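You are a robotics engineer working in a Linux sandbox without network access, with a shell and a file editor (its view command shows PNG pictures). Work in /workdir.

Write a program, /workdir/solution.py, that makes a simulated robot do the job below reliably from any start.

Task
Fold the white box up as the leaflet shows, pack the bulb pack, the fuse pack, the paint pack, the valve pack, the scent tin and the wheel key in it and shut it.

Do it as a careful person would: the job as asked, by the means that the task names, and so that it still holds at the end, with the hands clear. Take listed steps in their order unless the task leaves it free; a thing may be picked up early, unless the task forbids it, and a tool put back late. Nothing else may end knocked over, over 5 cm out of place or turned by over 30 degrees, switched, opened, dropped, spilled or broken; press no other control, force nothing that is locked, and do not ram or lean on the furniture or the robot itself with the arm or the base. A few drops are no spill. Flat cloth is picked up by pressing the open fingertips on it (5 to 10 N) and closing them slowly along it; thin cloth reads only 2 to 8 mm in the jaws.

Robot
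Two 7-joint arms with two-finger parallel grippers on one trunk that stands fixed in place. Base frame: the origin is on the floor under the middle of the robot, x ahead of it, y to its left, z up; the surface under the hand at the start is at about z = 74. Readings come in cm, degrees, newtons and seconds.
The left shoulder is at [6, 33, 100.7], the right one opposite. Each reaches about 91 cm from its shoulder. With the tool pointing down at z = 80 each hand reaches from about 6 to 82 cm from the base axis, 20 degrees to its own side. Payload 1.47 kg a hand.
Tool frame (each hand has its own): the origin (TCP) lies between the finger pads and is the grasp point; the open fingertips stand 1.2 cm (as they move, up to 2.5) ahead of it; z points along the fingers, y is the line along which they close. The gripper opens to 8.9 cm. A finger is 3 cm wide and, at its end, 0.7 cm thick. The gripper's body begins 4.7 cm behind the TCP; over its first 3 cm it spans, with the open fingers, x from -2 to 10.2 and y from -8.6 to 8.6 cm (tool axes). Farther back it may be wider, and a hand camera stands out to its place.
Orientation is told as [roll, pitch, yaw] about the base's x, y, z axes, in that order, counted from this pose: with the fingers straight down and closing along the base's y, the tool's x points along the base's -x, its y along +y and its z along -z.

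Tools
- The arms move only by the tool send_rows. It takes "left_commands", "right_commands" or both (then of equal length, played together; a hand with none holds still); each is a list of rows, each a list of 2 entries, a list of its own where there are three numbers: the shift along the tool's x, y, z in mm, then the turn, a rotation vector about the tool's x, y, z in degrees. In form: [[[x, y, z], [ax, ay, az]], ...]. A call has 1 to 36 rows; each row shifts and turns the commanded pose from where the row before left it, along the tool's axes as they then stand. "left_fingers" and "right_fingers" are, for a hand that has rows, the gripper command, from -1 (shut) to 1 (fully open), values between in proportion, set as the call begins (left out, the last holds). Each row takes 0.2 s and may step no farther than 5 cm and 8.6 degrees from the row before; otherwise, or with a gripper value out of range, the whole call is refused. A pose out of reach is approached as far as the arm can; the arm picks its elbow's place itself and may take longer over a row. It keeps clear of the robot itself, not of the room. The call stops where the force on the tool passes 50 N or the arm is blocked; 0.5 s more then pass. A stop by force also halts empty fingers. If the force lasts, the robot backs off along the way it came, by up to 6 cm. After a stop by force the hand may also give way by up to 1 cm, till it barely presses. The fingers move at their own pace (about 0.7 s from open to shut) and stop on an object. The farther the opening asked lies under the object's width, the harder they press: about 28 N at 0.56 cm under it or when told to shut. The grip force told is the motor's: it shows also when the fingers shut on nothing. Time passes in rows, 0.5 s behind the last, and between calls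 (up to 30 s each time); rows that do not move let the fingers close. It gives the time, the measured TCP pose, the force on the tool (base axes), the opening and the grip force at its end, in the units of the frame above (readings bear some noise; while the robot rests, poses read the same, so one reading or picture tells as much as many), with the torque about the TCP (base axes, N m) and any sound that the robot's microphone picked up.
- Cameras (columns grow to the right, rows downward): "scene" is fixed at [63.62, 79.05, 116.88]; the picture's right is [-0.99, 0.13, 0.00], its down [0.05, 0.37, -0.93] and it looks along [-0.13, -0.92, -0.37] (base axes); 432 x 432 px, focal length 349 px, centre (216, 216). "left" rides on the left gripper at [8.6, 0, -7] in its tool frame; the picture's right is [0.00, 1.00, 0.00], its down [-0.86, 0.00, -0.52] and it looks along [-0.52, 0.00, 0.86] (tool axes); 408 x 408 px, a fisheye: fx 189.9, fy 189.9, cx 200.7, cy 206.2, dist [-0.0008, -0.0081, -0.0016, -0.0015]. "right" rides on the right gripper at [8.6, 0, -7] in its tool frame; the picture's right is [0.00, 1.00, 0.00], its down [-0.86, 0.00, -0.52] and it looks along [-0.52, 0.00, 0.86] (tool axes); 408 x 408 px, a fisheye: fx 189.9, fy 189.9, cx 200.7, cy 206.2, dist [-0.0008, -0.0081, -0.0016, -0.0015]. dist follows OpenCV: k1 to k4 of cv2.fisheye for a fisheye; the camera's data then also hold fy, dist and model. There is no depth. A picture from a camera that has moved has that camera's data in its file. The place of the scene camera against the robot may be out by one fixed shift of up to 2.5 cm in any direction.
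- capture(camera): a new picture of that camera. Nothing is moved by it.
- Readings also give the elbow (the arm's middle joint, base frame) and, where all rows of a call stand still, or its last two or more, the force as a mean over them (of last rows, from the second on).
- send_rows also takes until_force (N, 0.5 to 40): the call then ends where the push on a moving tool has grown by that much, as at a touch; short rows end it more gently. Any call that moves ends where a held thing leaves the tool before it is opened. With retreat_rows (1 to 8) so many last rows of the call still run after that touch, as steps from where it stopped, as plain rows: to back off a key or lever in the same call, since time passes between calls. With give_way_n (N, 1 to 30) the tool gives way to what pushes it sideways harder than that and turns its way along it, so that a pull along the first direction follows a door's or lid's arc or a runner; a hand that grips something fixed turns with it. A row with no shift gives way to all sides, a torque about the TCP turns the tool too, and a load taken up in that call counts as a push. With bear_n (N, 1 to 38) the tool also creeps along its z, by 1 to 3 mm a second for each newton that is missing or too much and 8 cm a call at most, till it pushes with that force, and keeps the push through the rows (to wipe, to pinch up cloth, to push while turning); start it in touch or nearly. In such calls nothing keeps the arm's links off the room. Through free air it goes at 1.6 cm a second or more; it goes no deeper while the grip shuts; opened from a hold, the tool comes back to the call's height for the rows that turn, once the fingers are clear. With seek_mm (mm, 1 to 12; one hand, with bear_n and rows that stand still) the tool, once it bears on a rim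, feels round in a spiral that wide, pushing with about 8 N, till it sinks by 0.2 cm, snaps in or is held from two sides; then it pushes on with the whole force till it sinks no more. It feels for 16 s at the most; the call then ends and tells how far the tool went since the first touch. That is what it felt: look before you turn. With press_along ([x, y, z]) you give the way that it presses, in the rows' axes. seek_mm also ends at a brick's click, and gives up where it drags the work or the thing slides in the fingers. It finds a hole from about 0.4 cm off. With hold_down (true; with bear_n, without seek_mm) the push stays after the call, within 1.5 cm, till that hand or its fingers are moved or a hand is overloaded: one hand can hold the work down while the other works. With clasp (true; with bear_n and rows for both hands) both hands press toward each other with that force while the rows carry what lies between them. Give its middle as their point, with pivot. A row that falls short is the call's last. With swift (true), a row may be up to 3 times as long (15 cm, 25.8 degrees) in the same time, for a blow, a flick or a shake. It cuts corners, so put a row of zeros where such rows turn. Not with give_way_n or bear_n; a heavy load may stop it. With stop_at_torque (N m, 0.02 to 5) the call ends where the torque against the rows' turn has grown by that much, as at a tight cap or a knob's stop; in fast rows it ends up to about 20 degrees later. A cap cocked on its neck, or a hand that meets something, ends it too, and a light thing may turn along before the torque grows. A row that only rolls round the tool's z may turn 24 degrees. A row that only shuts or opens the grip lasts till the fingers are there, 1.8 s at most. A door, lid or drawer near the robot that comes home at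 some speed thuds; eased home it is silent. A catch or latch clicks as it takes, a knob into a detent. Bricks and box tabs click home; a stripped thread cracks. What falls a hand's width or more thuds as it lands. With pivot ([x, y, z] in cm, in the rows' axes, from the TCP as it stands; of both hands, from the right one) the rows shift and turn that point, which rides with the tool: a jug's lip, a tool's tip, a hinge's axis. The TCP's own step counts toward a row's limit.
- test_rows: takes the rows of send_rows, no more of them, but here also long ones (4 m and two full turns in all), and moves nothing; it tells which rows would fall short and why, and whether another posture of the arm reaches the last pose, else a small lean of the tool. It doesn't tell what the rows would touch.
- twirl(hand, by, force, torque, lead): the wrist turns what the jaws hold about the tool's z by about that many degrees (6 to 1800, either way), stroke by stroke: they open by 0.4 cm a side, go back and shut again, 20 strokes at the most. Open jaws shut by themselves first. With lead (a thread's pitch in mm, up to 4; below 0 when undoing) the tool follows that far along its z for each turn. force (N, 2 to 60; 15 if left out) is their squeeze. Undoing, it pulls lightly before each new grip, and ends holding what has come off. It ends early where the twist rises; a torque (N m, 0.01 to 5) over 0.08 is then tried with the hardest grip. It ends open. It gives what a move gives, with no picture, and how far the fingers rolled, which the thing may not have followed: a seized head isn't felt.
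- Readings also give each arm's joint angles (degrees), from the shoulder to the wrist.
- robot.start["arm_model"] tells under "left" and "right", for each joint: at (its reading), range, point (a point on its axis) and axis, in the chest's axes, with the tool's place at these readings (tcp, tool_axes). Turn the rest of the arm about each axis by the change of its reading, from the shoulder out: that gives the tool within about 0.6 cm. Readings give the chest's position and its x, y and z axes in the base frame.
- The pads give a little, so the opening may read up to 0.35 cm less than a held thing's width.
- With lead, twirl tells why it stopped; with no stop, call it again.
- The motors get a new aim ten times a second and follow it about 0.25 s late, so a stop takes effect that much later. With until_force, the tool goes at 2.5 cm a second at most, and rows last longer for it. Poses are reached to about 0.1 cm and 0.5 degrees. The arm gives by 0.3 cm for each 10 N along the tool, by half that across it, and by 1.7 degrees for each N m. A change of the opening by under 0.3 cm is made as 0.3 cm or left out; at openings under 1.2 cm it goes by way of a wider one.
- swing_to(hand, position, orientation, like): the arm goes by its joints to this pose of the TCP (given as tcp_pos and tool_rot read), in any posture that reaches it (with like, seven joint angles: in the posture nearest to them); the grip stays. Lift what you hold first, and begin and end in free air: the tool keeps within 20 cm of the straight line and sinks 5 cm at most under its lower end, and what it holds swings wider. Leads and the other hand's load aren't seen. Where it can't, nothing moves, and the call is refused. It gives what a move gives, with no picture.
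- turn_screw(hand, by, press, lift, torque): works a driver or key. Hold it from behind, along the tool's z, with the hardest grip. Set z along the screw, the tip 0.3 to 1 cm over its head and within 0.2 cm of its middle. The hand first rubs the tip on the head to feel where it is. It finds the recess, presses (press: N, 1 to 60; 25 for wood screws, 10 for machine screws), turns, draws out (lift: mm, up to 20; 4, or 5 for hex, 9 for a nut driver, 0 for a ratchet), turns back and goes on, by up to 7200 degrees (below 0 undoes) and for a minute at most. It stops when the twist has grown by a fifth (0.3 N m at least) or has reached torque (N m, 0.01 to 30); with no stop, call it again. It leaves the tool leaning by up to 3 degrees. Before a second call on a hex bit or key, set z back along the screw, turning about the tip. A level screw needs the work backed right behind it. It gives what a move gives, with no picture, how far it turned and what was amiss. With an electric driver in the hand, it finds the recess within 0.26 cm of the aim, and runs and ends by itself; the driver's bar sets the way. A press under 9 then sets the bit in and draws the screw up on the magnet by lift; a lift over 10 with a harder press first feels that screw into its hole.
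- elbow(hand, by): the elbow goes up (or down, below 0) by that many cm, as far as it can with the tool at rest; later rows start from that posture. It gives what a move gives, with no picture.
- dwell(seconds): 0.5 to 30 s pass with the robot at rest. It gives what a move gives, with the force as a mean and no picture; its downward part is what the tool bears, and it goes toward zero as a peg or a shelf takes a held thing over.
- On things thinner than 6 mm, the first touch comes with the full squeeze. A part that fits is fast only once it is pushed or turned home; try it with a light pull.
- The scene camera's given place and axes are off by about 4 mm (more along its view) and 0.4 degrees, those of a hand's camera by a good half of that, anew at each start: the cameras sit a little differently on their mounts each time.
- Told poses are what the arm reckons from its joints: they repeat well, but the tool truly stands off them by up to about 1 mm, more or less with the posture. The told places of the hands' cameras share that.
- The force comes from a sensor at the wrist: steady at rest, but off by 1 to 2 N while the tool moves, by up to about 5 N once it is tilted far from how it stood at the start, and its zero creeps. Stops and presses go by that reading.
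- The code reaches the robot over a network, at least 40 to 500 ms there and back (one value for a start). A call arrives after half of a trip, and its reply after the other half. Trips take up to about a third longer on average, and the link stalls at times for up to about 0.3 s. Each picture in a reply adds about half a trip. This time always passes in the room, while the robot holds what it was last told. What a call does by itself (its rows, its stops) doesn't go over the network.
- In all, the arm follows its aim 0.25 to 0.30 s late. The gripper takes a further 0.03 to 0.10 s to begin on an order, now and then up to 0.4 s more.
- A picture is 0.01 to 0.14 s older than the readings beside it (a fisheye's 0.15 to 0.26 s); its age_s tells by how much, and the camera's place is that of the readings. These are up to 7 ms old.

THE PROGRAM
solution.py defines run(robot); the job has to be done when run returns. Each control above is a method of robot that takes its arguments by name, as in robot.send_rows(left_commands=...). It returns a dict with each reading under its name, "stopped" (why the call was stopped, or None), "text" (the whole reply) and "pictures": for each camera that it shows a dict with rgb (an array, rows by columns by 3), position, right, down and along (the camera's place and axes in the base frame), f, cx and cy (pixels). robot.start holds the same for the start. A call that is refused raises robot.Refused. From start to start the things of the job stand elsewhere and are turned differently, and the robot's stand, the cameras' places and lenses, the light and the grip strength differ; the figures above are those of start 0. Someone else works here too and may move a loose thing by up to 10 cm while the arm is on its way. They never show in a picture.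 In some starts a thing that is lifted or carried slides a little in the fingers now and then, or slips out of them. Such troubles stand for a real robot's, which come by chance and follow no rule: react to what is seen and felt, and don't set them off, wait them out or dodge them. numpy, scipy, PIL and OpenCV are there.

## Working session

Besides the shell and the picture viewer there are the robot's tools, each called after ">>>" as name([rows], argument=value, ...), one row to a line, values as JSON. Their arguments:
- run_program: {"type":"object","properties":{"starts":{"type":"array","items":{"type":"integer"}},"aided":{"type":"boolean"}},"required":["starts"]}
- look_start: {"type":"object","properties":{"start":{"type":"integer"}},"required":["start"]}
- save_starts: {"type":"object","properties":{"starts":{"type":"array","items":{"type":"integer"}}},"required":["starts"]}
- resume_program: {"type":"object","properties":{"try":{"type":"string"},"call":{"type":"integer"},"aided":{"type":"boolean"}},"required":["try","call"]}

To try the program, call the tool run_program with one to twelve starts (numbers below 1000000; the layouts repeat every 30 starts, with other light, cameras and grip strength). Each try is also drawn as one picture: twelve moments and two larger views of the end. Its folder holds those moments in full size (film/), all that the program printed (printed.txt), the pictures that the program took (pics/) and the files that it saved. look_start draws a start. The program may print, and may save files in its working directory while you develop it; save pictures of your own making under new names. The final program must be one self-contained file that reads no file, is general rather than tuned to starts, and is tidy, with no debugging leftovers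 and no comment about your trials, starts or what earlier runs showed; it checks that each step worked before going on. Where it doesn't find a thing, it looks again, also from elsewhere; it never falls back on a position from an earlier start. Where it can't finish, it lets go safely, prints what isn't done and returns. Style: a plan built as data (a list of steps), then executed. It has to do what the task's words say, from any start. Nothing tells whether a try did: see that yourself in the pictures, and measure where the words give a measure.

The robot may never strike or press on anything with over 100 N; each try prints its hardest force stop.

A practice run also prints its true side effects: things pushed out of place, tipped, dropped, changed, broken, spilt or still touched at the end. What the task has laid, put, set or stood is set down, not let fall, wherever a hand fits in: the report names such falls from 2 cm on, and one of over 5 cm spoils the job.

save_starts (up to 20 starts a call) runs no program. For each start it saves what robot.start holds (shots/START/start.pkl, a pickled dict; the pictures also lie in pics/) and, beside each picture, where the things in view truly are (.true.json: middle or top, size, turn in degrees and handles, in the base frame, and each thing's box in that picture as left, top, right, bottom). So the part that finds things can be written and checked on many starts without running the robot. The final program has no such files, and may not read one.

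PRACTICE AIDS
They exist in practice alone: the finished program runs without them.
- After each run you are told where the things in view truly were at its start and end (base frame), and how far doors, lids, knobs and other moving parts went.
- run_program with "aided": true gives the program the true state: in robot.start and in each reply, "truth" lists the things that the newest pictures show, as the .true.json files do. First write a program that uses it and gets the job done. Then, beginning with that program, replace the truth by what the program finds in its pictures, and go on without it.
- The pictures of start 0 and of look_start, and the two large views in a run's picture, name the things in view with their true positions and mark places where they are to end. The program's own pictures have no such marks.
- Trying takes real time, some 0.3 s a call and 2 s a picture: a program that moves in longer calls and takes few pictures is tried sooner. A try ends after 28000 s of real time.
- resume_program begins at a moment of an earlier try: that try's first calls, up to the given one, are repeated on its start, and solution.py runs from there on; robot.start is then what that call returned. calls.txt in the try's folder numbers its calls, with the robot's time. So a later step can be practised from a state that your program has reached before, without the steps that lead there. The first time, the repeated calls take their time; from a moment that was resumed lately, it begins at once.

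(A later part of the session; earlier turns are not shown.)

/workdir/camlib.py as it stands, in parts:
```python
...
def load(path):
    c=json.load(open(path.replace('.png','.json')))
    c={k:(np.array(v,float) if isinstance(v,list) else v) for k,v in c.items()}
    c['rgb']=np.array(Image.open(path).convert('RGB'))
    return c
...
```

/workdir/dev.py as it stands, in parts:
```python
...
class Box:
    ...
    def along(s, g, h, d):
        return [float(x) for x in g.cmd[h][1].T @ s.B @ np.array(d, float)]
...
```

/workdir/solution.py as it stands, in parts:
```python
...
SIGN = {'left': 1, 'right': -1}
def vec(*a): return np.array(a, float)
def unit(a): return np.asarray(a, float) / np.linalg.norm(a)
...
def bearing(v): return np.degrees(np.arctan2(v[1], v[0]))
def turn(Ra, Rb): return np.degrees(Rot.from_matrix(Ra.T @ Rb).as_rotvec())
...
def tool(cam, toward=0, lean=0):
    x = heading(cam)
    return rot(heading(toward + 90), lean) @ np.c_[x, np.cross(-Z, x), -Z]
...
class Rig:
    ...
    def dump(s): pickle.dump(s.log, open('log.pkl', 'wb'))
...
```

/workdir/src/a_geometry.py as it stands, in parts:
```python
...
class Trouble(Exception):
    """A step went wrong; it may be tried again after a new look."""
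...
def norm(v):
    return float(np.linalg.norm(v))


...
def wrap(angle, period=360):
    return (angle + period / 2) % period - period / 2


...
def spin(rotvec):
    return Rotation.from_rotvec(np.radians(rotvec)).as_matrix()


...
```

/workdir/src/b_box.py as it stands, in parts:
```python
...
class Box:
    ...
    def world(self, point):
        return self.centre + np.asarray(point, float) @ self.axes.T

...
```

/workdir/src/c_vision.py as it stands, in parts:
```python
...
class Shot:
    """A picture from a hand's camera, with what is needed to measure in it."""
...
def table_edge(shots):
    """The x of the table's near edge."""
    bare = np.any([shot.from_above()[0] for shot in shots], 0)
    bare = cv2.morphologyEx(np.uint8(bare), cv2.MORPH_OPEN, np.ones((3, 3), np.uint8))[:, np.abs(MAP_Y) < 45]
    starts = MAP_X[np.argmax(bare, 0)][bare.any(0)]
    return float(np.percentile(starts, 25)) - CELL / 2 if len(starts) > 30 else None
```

```bash
cd /workdir && ls runs; ls runs/001*/ runs/001*/pics runs/002*/pics 2>/dev/null | head -60; cat camlib.py mont.py
```

```text
003_start0
004_start28
005_start0
006_start7
007_start7
008_start7
009_start7
010_start7
011_start7
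012_start12
013_start28
014_start28
015_start28
016_start28
017_start28
018_start28
019_start28
020_start28
021_start28
022_start28
023_start28
024_start28
025_start28
026_start28
027_start28
028_start28
029_start28
030_start28
031_start28
032_start28
033_start28
034_start28
035_start28
036_start28
037_start28
038_start28
039_start28
040_start28
041_start28
042_start28
043_start28
044_start28
import numpy as np, cv2, json
from PIL import Image
def load(path):
    c=json.load(open(path.replace('.png','.json')))
    c={k:(np.array(v,float) if isinstance(v,list) else v) for k,v in c.items()}
    c['rgb']=np.array(Image.open(path).convert('RGB'))
    return c
def axes(c): return np.array([c['right'],c['down'],c['along']],float)
def project(c,P):
    q=(np.asarray(P,float)-c['position'])@axes(c).T
    if 'dist' in c:
        r=np.hypot(q[...,0],q[...,1])+1e-12; th=np.arctan2(r,q[...,2]); k=c['dist']; t2=th*th
        d=th*(1+t2*(k[0]+t2*(k[1]+t2*(k[2]+t2*k[3]))))
        return np.stack([c['cx']+c['f']*d*q[...,0]/r,c['cy']+c['fy']*d*q[...,1]/r],-1)
    return np.stack([c['cx']+c['f']*q[...,0]/q[...,2],c['cy']+c['f']*q[...,1]/q[...,2]],-1)
def rays(c,uv):
    uv=np.asarray(uv,float)
    x=(uv[...,0]-c['cx'])/c['f']; y=(uv[...,1]-c['cy'])/c.get('fy',c['f'])
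    if 'dist' in c:
        d=np.hypot(x,y)+1e-12; th=d.copy(); k=c['dist']
        for _ in range(8):
            t2=th*th; th=d/(1+t2*(k[0]+t2*(k[1]+t2*(k[2]+t2*k[3]))))
        q=np.stack([np.sin(th)*x/d,np.sin(th)*y/d,np.cos(th)],-1)
    else:
        q=np.stack([x,y,np.ones_like(x)],-1); q/=np.linalg.norm(q,axis=-1,keepdims=True)
    return q@axes(c)
def onplane(c,uv,z):
    d=rays(c,uv); t=(z-c['position'][2])/d[...,2]
    return c['position']+d*t[...,None]
def warp(c,origin,ex,ey,w,h,res):
    u,v=np.meshgrid(np.arange(int(w/res))*res,np.arange(int(h/res))*res)
    P=np.asarray(origin)+u[...,None]*np.asarray(ex)+v[...,None]*np.asarray(ey)
    uv=project(c,P).astype(np.float32)
    return cv2.remap(c['rgb'],uv[...,0],uv[...,1],cv2.INTER_CUBIC)
import sys
from PIL import Image, ImageDraw
def mont(files,out,cols=3,scale=1.5,crop=None):
    ims=[Image.open(f).convert('RGB') for f in files]
    if crop: ims=[i.crop(crop) for i in ims]
    w=int(max(i.width for i in ims)*scale); h=int(max(i.height for i in ims)*scale)
    cols=min(cols,len(ims))
    M=Image.new('RGB',(w*cols,h*((len(ims)+cols-1)//cols)))
    for k,i in enumerate(ims):
        j=i.resize((int(i.width*scale),int(i.height*scale)),Image.LANCZOS)
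        ImageDraw.Draw(j).text((3,3),files[k].split('/')[-1],fill=(255,0,0))
        M.paste(j,(w*(k%cols),h*(k//cols)))
    M.save(out)
if __name__=='__main__':
    mont(sys.argv[4:],sys.argv[1],int(sys.argv[2]),float(sys.argv[3]))
```

```bash
cd /workdir && ls runs/003_start0 runs/003_start0/pics runs/004_start28/pics | head -70; cat e1.py | head -50
```

```text
runs/003_start0:
calls.txt
film
film.png
pics
printed.txt
solution.py

runs/003_start0/pics:
000_left.json
000_left.png
000_right.json
000_right.png
000_scene.json
000_scene.png
002_left.json
002_left.png
004_left.json
004_left.png
007_left.json
007_left.png
009_left.json
009_left.png
011_left.json
011_left.png
014_left.json
014_left.png
016_left.json
016_left.png
018_left.json
018_left.png
021_left.json
021_left.png
022_scene.json
022_scene.png
027_scene.json
027_scene.png
030_scene.json
030_scene.png
033_scene.json
033_scene.png
035_scene.json
035_scene.png
037_scene.json
037_scene.png

runs/004_start28/pics:
000_left.json
000_left.png
000_right.json
000_right.png
000_scene.json
000_scene.png
002_scene.json
002_scene.png
004_scene.json
004_scene.png
006_scene.json
006_scene.png
019_right.json
019_right.png
021_right.json
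021_right.png
023_right.json
023_right.png
026_right.json
026_right.png
028_right.json
028_right.png
030_right.json
def run(robot):
    g = Rig(robot)
    print([m for m in dir(robot) if not m.startswith('_')])
    r = g.go(left=P(66,5,104,0,-35,12), right=P(45,-35,104))
    print(r.keys()); print(r['text'])
    g.cap('left')
    print(g.capr.keys()); print(g.capr['text'])
    r = g.go(left=P(80,5,100,0,-25,12)); g.show('a'); g.cap('left')
    r = g.go(left=P(84,-6,98,0,-20,12)); g.show('a'); g.cap('left')
    r = g.go(left=P(86,14,98,0,-20,12)); g.show('a'); g.cap('left')
    r = g.go(left=P(78,4,88,0,-20,12), lf=1); g.show('a'); g.cap('left')
    r = g.go(left=P(60,0,104,0,20,0)); g.show('a'); g.cap('left')
    r = g.go(left=P(62,-12,92,0,20,-25)); g.show('a'); g.cap('left')
    r = g.go(left=P(68,8,92,0,20,-25)); g.show('a'); g.cap('left')
    r = g.go(left=P(60,40,80), lf=-1); g.show('a'); g.cap('left'); g.cap('scene')
    r = g.go(left=P(60,40,72), until_force=3, step=0.3); print(r['text'])
    r = g.go(left=P(60,40,80), lf=1); g.show('a')
    r = g.go(left=P(60,40,72), until_force=3, step=0.3); g.show('open'); g.cap('scene')
    r = g.go(left=P(60,40,80), lf=0); g.show('a')
    r = g.go(left=P(60,40,72), until_force=3, step=0.3); g.show('half'); g.cap('scene')
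    r = g.go(left=P(60,40,80), lf=-1); g.show('a')
    r = g.go(left=P(62,48,95,0,0,90)); g.show('a'); g.cap('scene')
    r = g.go(left=P(62,48,95,0,0,90), lf=1, still=4); g.show('a'); g.cap('scene')
    r = g.go(left=P(62,48,95,0,0,0)); g.show('a'); g.cap('scene')
```

View /workdir/tmp/a.png

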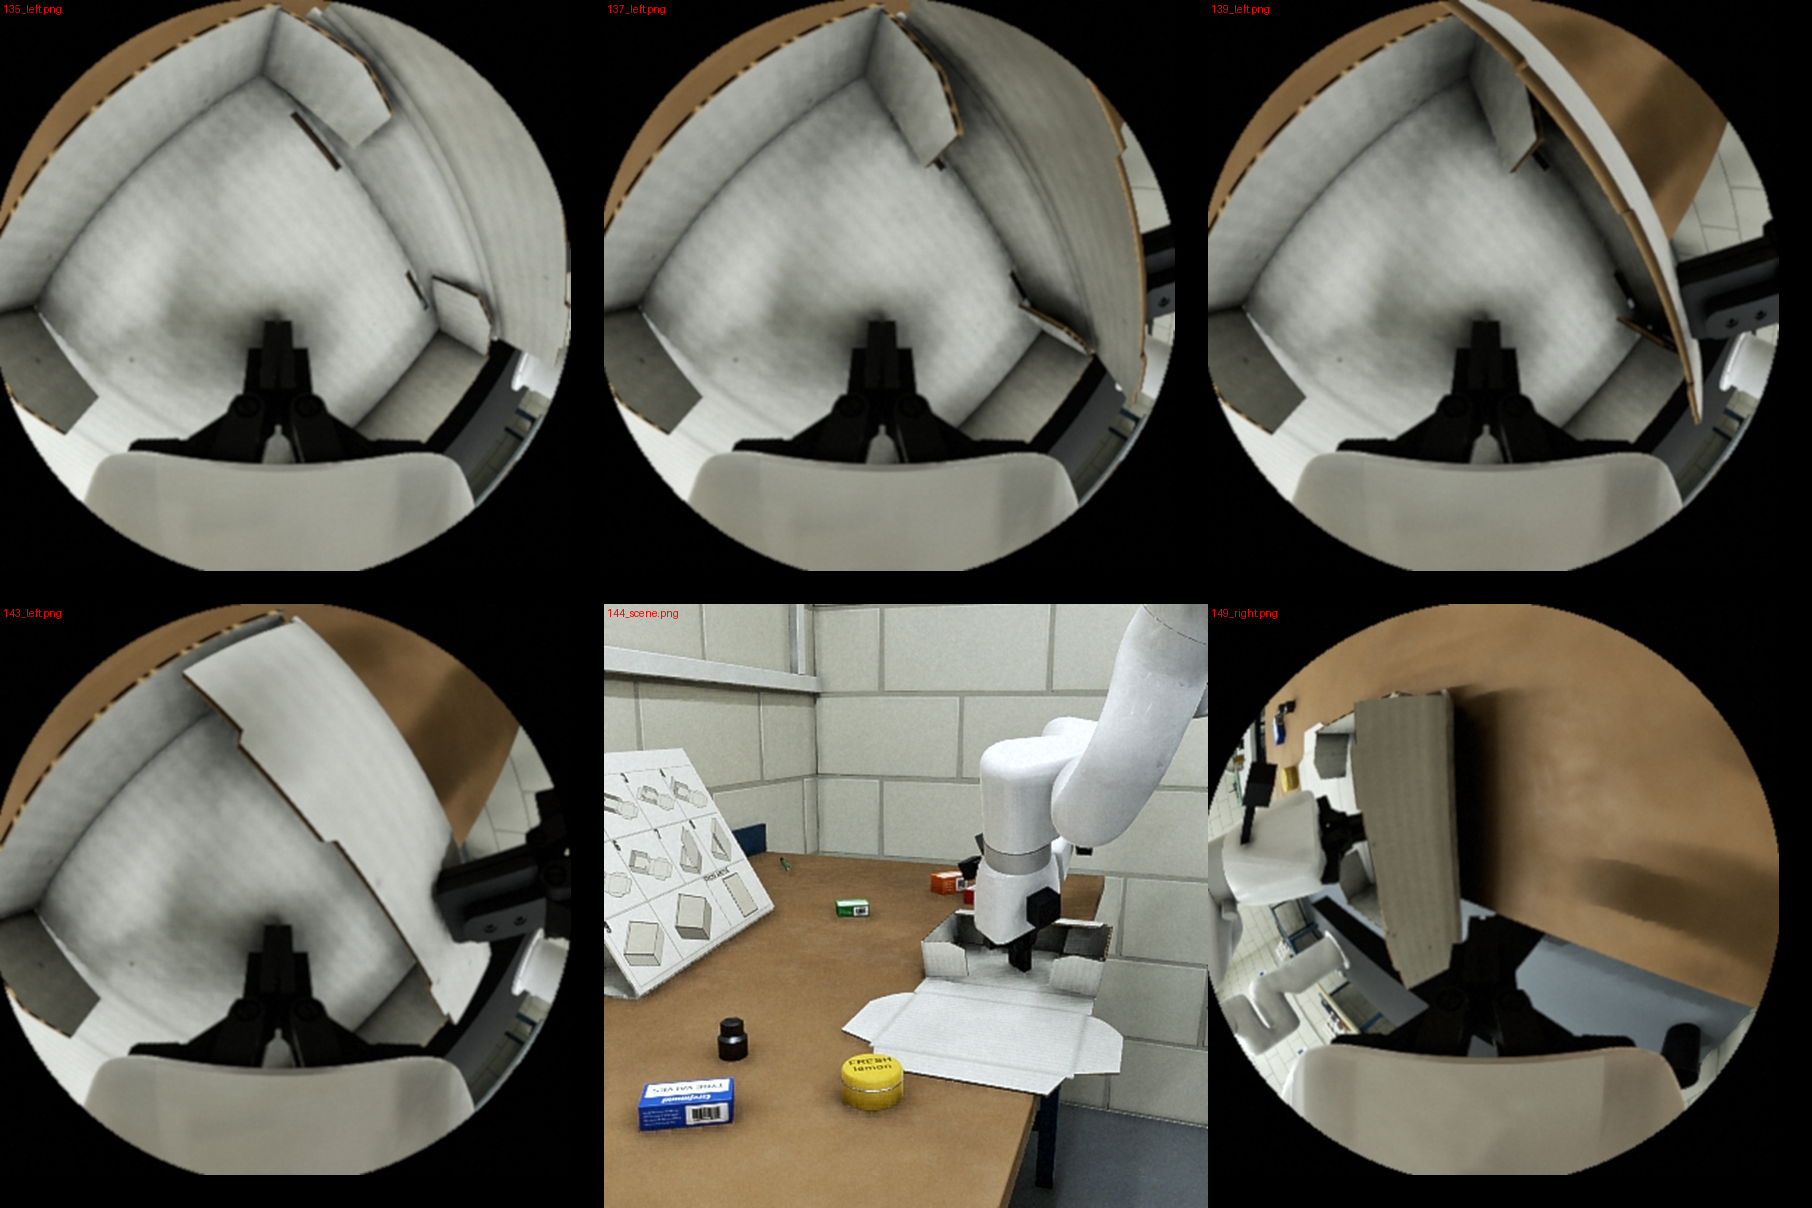

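```bash
cd /workdir && python mont.py tmp/a.png 2 2.2 runs/003_start0/pics/004_left.png runs/003_start0/pics/007_left.png
```

```text
(no output)
```

View /workdir/tmp/a.png

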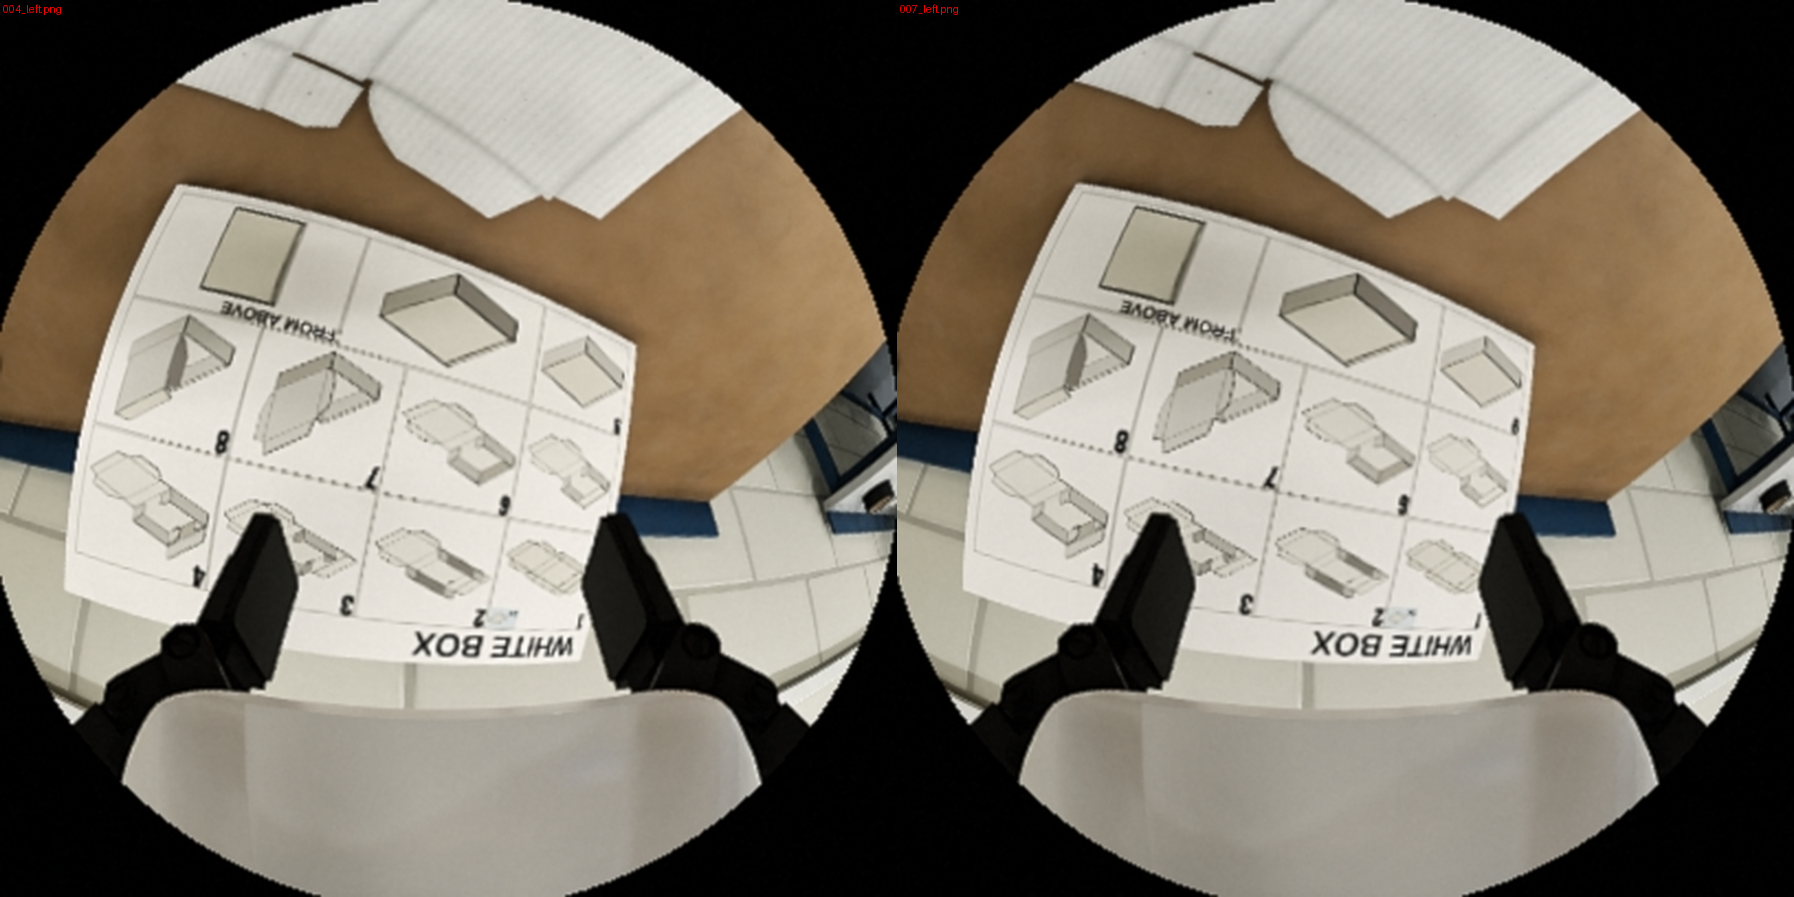

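```bash
cd /workdir && python -c "
import pickle,numpy as np
for s in range(30):
    d=pickle.load(open(f'shots/{s}/start.pkl','rb'))
    print(s,d['left_tcp_pos'],d['left_tool_rot'],d['left_joint angles'][-1] if 'left_joint angles' in d else [k for k in d],d['right_tcp_pos'],d['right_tool_rot'],d['right_joint angles'][-1],d['chest position'])
" | awk 'NR%3==1'; python -c "
import pickle
d=pickle.load(open('/workdir/shots/0/start.pkl','rb'))
print([k for k in d]); 
for j in d['arm_model']['left']['joints'] if 'joints' in d['arm_model']['left'] else d['arm_model']['left']: print(j)
L=pickle.load(open('/workdir/layouts.pkl','rb'))
import numpy as np
for s,(e,T) in L.items():
  for n in ('bulb pack','fuse pack','paint pack','valve pack','scent tin','wheel key'):
    x,y,z=T[n]['centre']; sy=33*np.sign(y); R=np.hypot(x-6,y-sy)
    if R>70: print(s,n,'R %.0f'%R,'yaw rel %.0f'%((T[n]['yaw']-np.degrees(np.arctan2(y-sy,x-6))+90)%180-90),T[n].get('size'))
"; cat runs/044*/calls.txt | head -5; ls runs/044*
```

```text
0 [45.4, 9.0, 103.82] [0.0, -0.1, 0.0] -148.8 [46.64, -22.3, 100.94] [0.0, 0.0, 0.0] -141.0 [0.01, -0.01, 100.71]
3 [41.33, 20.73, 101.75] [0.0, 0.1, 0.0] -155.4 [53.06, -27.69, 101.63] [0.1, -0.1, -0.3] -153.5 [0.01, -0.02, 100.72]
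6 [46.81, 25.72, 99.11] [0.0, 0.0, 0.1] -145.0 [43.53, -15.76, 99.3] [0.0, -0.1, 0.1] -140.9 [-0.02, -0.0, 100.7]
9 [46.33, 24.4, 102.42] [-0.2, 0.0, 0.0] -151.0 [44.81, -11.5, 101.19] [0.1, 0.0, 0.0] -150.3 [0.01, -0.01, 100.71]
12 [45.62, 7.88, 98.78] [0.0, 0.0, 0.1] -147.6 [39.07, -24.8, 108.28] [0.0, -0.1, 0.0] -139.0 [0.02, 0.01, 100.69]
15 [43.87, 14.66, 105.62] [0.0, 0.1, 0.0] -151.8 [44.17, -13.75, 99.36] [0.0, 0.0, 0.0] -149.6 [-0.0, -0.02, 100.71]
18 [44.51, 12.61, 105.0] [-0.1, 0.0, 0.1] -150.5 [33.43, -62.22, 104.27] [0.0, 0.0, 0.0] 131.3 [-0.01, -0.01, 100.71]
21 [40.62, 22.17, 108.22] [0.1, 0.0, 0.0] -151.1 [60.25, -28.14, 97.64] [0.0, 0.0, 0.0] -147.9 [-0.01, 0.01, 100.71]
24 [60.75, 23.23, 97.68] [0.0, 0.0, 0.1] -158.8 [45.25, -66.55, 100.68] [0.0, 0.0, 0.0] 139.1 [-0.0, 0.01, 100.71]
27 [44.56, 12.26, 98.2] [0.1, 0.0, 0.0] -150.5 [40.48, -22.35, 102.86] [0.0, 0.0, 0.0] -137.7 [-0.02, 0.01, 100.69]
['stopped', 'text', 't', 'left_tcp_pos', 'left_tool_rot', 'left_contact_force', 'left_torque', 'left_finger_gap', 'left_grip_force', 'left_joint angles', 'left_elbow', 'right_tcp_pos', 'right_tool_rot', 'right_contact_force', 'right_torque', 'right_finger_gap', 'right_grip_force', 'right_joint angles', 'right_elbow', 'chest position', 'chest axes', 'pictures', 'arm_model']
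at
range
point
axis
slides
tcp
tool_axes
1 bulb pack R 75 yaw rel -37 [6.2, 3.8, 3.4]
1 scent tin R 77 yaw rel 44 [5.2, 5.2, 2.7]
2 bulb pack R 71 yaw rel -40 [6.2, 3.8, 3.4]
2 valve pack R 75 yaw rel 18 [7.0, 3.6, 2.2]
3 paint pack R 79 yaw rel 7 [8.4, 2.7, 2.7]
7 paint pack R 76 yaw rel 25 [8.4, 2.7, 2.7]
8 fuse pack R 74 yaw rel 22 [5.2, 4.0, 2.0]
8 valve pack R 77 yaw rel -23 [7.0, 3.6, 2.2]
11 valve pack R 77 yaw rel 8 [7.0, 3.6, 2.2]
13 fuse pack R 78 yaw rel -4 [5.2, 4.0, 2.0]
15 bulb pack R 77 yaw rel 8 [6.2, 3.8, 3.4]
16 valve pack R 82 yaw rel 15 [7.0, 3.6, 2.2]
18 bulb pack R 70 yaw rel 69 [6.2, 3.8, 3.4]
19 valve pack R 73 yaw rel -89 [7.0, 3.6, 2.2]
21 bulb pack R 82 yaw rel 25 [6.2, 3.8, 3.4]
21 fuse pack R 77 yaw rel 9 [5.2, 4.0, 2.0]
21 scent tin R 74 yaw rel 4 [5.2, 5.2, 2.7]
22 valve pack R 79 yaw rel 23 [7.0, 3.6, 2.2]
24 fuse pack R 73 yaw rel 12 [5.2, 4.0, 2.0]
24 wheel key R 70 yaw rel -47 [2.8, 2.8, 3.6]
26 valve pack R 72 yaw rel -46 [7.0, 3.6, 2.2]
28 fuse pack R 73 yaw rel 25 [5.2, 4.0, 2.0]
1 1.6 s send_rows
2 4.3 s send_rows
3 5.7 s send_rows
4 6.8 s send_rows
5 7.9 s send_rows
calls.txt
film
film.png
log.pkl
pics
printed.txt
solution.py
```

```bash
cd /workdir && cat > src/e_rig.py <<'EOF'


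# ---------------------------------------------------------------- moving the arms

DOWN = np.diag([-1.0, 1.0, -1.0])
REACH = 2.48                                   # of the shut fingertips, ahead of the TCP
TIP = (0, 0, REACH)                            # spots on the shut fingertips, in tool axes
CAMERA_EDGE, BACK_EDGE = (1.48, 0, REACH), (-1.48, 0, REACH)
REAR_FACE, FORE_FACE = (0, -0.52, REACH), (0, 0.52, REACH)


def shoulder(hand):
    return vec(6, 33 * SIGN[hand], 100.7)


def tip_ahead(gap):
    """How far the fingertips stand ahead of the TCP at this opening."""
    return np.sqrt(30.25 - (gap / 2 - 0.895) ** 2) - 2.95


def lowest_spot(rot):
    return (*(vec(1.48, 0.52) * np.clip(-20 * rot[2, :2], -1, 1)), REACH)


def raised(pose, by):
    return pose[0] + Z * by, pose[1]


def wrist_angles(hand, pose):
    """A pose's lean as a rotation vector, and its camera's bearing counted from the wrist's stop."""
    point, rot = pose
    axis = np.cross(rot[:, 2], Z)
    lean = unit(axis) * np.degrees(np.arctan2(norm(axis), -rot[2, 2]))
    arm = bearing(point - 20 * rot[:, 2] - shoulder(hand))
    return lean, arm + wrap(bearing(spin(-lean) @ rot[:, 0]) - arm)


def leg(hand, start, end, step, angle):
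    """Poses, one for each row, that lead straight from start to end."""
    (lean0, camera0), (lean1, camera1) = wrist_angles(hand, start), wrist_angles(hand, end)
    if norm(turn(start[1], end[1])) < 20:
        camera1 = camera0 + wrap(camera1 - camera0)
    rows = max(norm(end[0] - start[0]) / step, (norm(lean1 - lean0) + abs(camera1 - camera0)) / angle, 0.5)
    return [(start[0] + (end[0] - start[0]) * t,
             spin(lean0 + (lean1 - lean0) * t) @ tool(camera0 + (camera1 - camera0) * t))
            for t in np.linspace(0, 1, int(np.ceil(rows - 1e-6)) + 1)[1:]]


class Rig:
    """The two arms. A pose is the TCP's position and the tool's axes, in the base frame."""

    def __init__(self, robot):
        self.robot, self.reading = robot, robot.start
        self.aim = {hand: self.pose(hand) for hand in SIGN}
        self.trail = {hand: [] for hand in SIGN}               # the way each hand came since it was last high up
        self.mounts = {hand: np.zeros(6) for hand in SIGN}

    def pose(self, hand):
        rot = Rotation.from_euler('xyz', self.reading[hand + '_tool_rot'], degrees=True).as_matrix()
        return vec(*self.reading[hand + '_tcp_pos']), rot @ DOWN

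    def force(self, hand):
        return vec(*self.reading[hand + '_contact_force'])

    def gap(self, hand):
        return self.reading[hand + '_finger_gap']

    def heard(self, sound):
        return any(line.startswith('heard') and sound in line for line in self.reading['text'].splitlines())

    def shot(self, hand):
        picture = self.robot.capture(camera=hand)['pictures'][hand]
        return Shot(hand, picture, self.gap(hand), self.mounts[hand])

    def wait(self, seconds):
        self.reading = self.robot.dwell(seconds=seconds)

    def play(self, paths, gap, touch):
        """One call. Returns whether the paths were followed to their ends."""
        order = {} if touch is None else {'until_force': touch}
        for hand, path in paths.items():
            order[hand + '_commands'] = [[(10 * (q - p) @ rot).tolist(), turn(rot, then).tolist()]
                                         for (p, rot), (q, then) in zip([self.aim[hand]] + path, path)]
            if gap is not None:
                order[hand + '_fingers'] = float(np.clip(gap / 4.44 - 1, -1, 1))
        try:
            self.reading = self.robot.send_rows(**order)
        except self.robot.Refused as refusal:
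            raise Trouble(f'a move was refused: {refusal}')
        text, stopped = self.reading['text'], self.reading['stopped']
        short = 'out of reach' in text or 'would meet' in text
        for hand, path in paths.items():
            self.aim[hand] = self.pose(hand) if stopped or short else path[-1]
            last = np.argmin([norm(p - self.aim[hand][0]) for p, _ in path]) if stopped or short else len(path)
            for pose in path[:last]:
                self.trail[hand] = [pose] if pose[0][2] > TABLE + 22 else self.trail[hand] + [pose]
        if short:
            raise Trouble('a pose is out of reach')
        if stopped and 'left the tool' not in text and 'as much as was asked' not in text:
            raise Trouble(f'the arm was stopped: {stopped}')
        return not stopped

    def move(self, ways, gap=None, step=4.0, angle=8.0, still=0, touch=None):
        """Take each hand through its poses. Returns False if a touch or a thing leaving the grip ended it."""
        paths = {}
        for hand, way in ways.items():
            paths[hand] = [self.aim[hand]]
            for pose in way or [self.aim[hand]]:
                paths[hand] += leg(hand, paths[hand][-1], pose, step, angle)
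        count = max(map(len, paths.values())) + still
        paths = {hand: path + path[-1:] * (count - len(path)) for hand, path in paths.items()}
        return all(self.play({hand: path[i:i + 36] for hand, path in paths.items()}, gap, touch)
                   for i in range(1, count, 36))

    def go(self, hand, *way, **options):
        return self.move({hand: way}, **options)

    def over(self, hand, goal, height):
        """The way to a pose that keeps the TCP at least this high above the table until it is over the goal."""
        return [raised(pose, max(0, TABLE + height - pose[0][2])) for pose in (self.aim[hand], goal)] + [goal]

    def bear(self, hand, newtons, zero):
        """Shift the aim of a touching hand till it presses straight down with this force."""
        for _ in range(4):
            excess = self.force(hand) - zero - Z * newtons
            if norm(excess) < 0.15 * newtons + 1:
                return
            point, rot = self.aim[hand]
            out = unit((point - shoulder(hand)) * (1, 1, 0))
            shift = excess * (0.035, 0.035, 0.05) + 0.02 * (out * excess[2] + Z * (out @ excess))
            self.go(hand, (point + shift, rot), step=0.5)

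    def lift_off(self, *hands, by=8):
        """Take the push off straight upward, so that nothing is dragged along."""
        self.move({hand: [raised(self.pose(hand), 0.1), raised(self.pose(hand), by)] for hand in hands})

    def back_out(self, hand):
        """Leave the way the hand came, as far as the first place that is clear above."""
        if self.force(hand)[2] > 8:
            return self.lift_off(hand)
        way = self.trail[hand][::-1]
        clear = [i for i, (point, _) in enumerate(way) if point[2] > TABLE + 10]
        self.go(hand, *way[:clear[0] + 1 if clear else None])

    def unwind(self):
        """Turn both wrists away from their stops, and shut the fingers."""
        ways = {}
        for hand, (point, rot) in self.aim.items():
            sense = -SIGN[hand] * np.sign(self.reading[hand + '_joint angles'][-1])
            ways[hand] = [(point, spin(Z * sense * angle) @ rot) for angle in range(8, 65, 8)]
        self.move(ways, gap=0)
EOF
cat > dev_collect.py <<'EOF'

def run(robot):
    import pickle
    np.set_printoptions(precision=2, suppress=True, linewidth=200)
    rig = Rig(robot); T = {}; out = []
    def truth(r): T.update({t['name']: t for t in r.get('truth', [])})
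    truth(robot.start)
    def snap(hand, tag):
        r = robot.capture(camera=hand); truth(r)
        out.append((tag, hand, r['pictures'][hand], rig.gap(hand), dict(T), rig.reading[hand + '_joint angles']))
    shots = [Shot(h, robot.start['pictures'][h], 8.87, np.zeros(6)) for h in SIGN]
    edge = table_edge(shots); print('edge', edge)
    def eye(x, y, z, rot): return vec(x, y, TABLE + z) - rot @ vec(8.6, 0, -7), rot
    try:
        rig.unwind()
        rig.move({h: [eye(edge + 18, 33 * s, 38, tool(0, 180, 20))] for h, s in SIGN.items()}, still=2)
        for h in SIGN: snap(h, 'survey')
        b = T['white box']; box = Box(*b['centre'][:2], b['yaw'] + 90)
        for cam in (0, 120):
            ways = {}
            for h, v, s in ((box.fore, -14, 1), (box.rear, 26, -1)):
                p = box.world(vec(0, v, 0)); rot = tool(cam * SIGN[h] * -1)
                if cam: p = p + Y * 0 * SIGN[h]
                ways[h] = [eye(p[0], p[1], 33, rot)]
            rig.move(ways, still=2)
            for h in SIGN: snap(h, 'cal%d' % cam)
        rig.move({h: [eye(edge + 18, 33 * s, 38, tool(0, 180, 20))] for h, s in SIGN.items()})
        for i, names in enumerate(zip(list(KINDS)[:3], list(KINDS)[3:])):
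            ways = {}
            for h, n in zip(('right', 'left'), names):
                c = vec(*T[n]['centre']); out_ = unit((c - shoulder(h)) * (1, 1, 0)); R = (c - shoulder(h)) @ out_
                p = c + out_ * min(2, 74 - R); az = bearing(out_)
                ways[h] = [eye(p[0], p[1], 22, tool(az, az + 180, 15))]
            rig.move(ways, gap=8.9, still=2)
            for h, n in zip(('right', 'left'), names): snap(h, n)
    except Trouble as e: print('TROUBLE', e, rig.reading['text'])
    print(rig.reading['t'])
    pickle.dump(out, open('data.pkl', 'wb'))
EOF
cat src/[a-e]_*.py dev_collect.py > solution.py; python -c "import solution"
```

```text
(no output)
```

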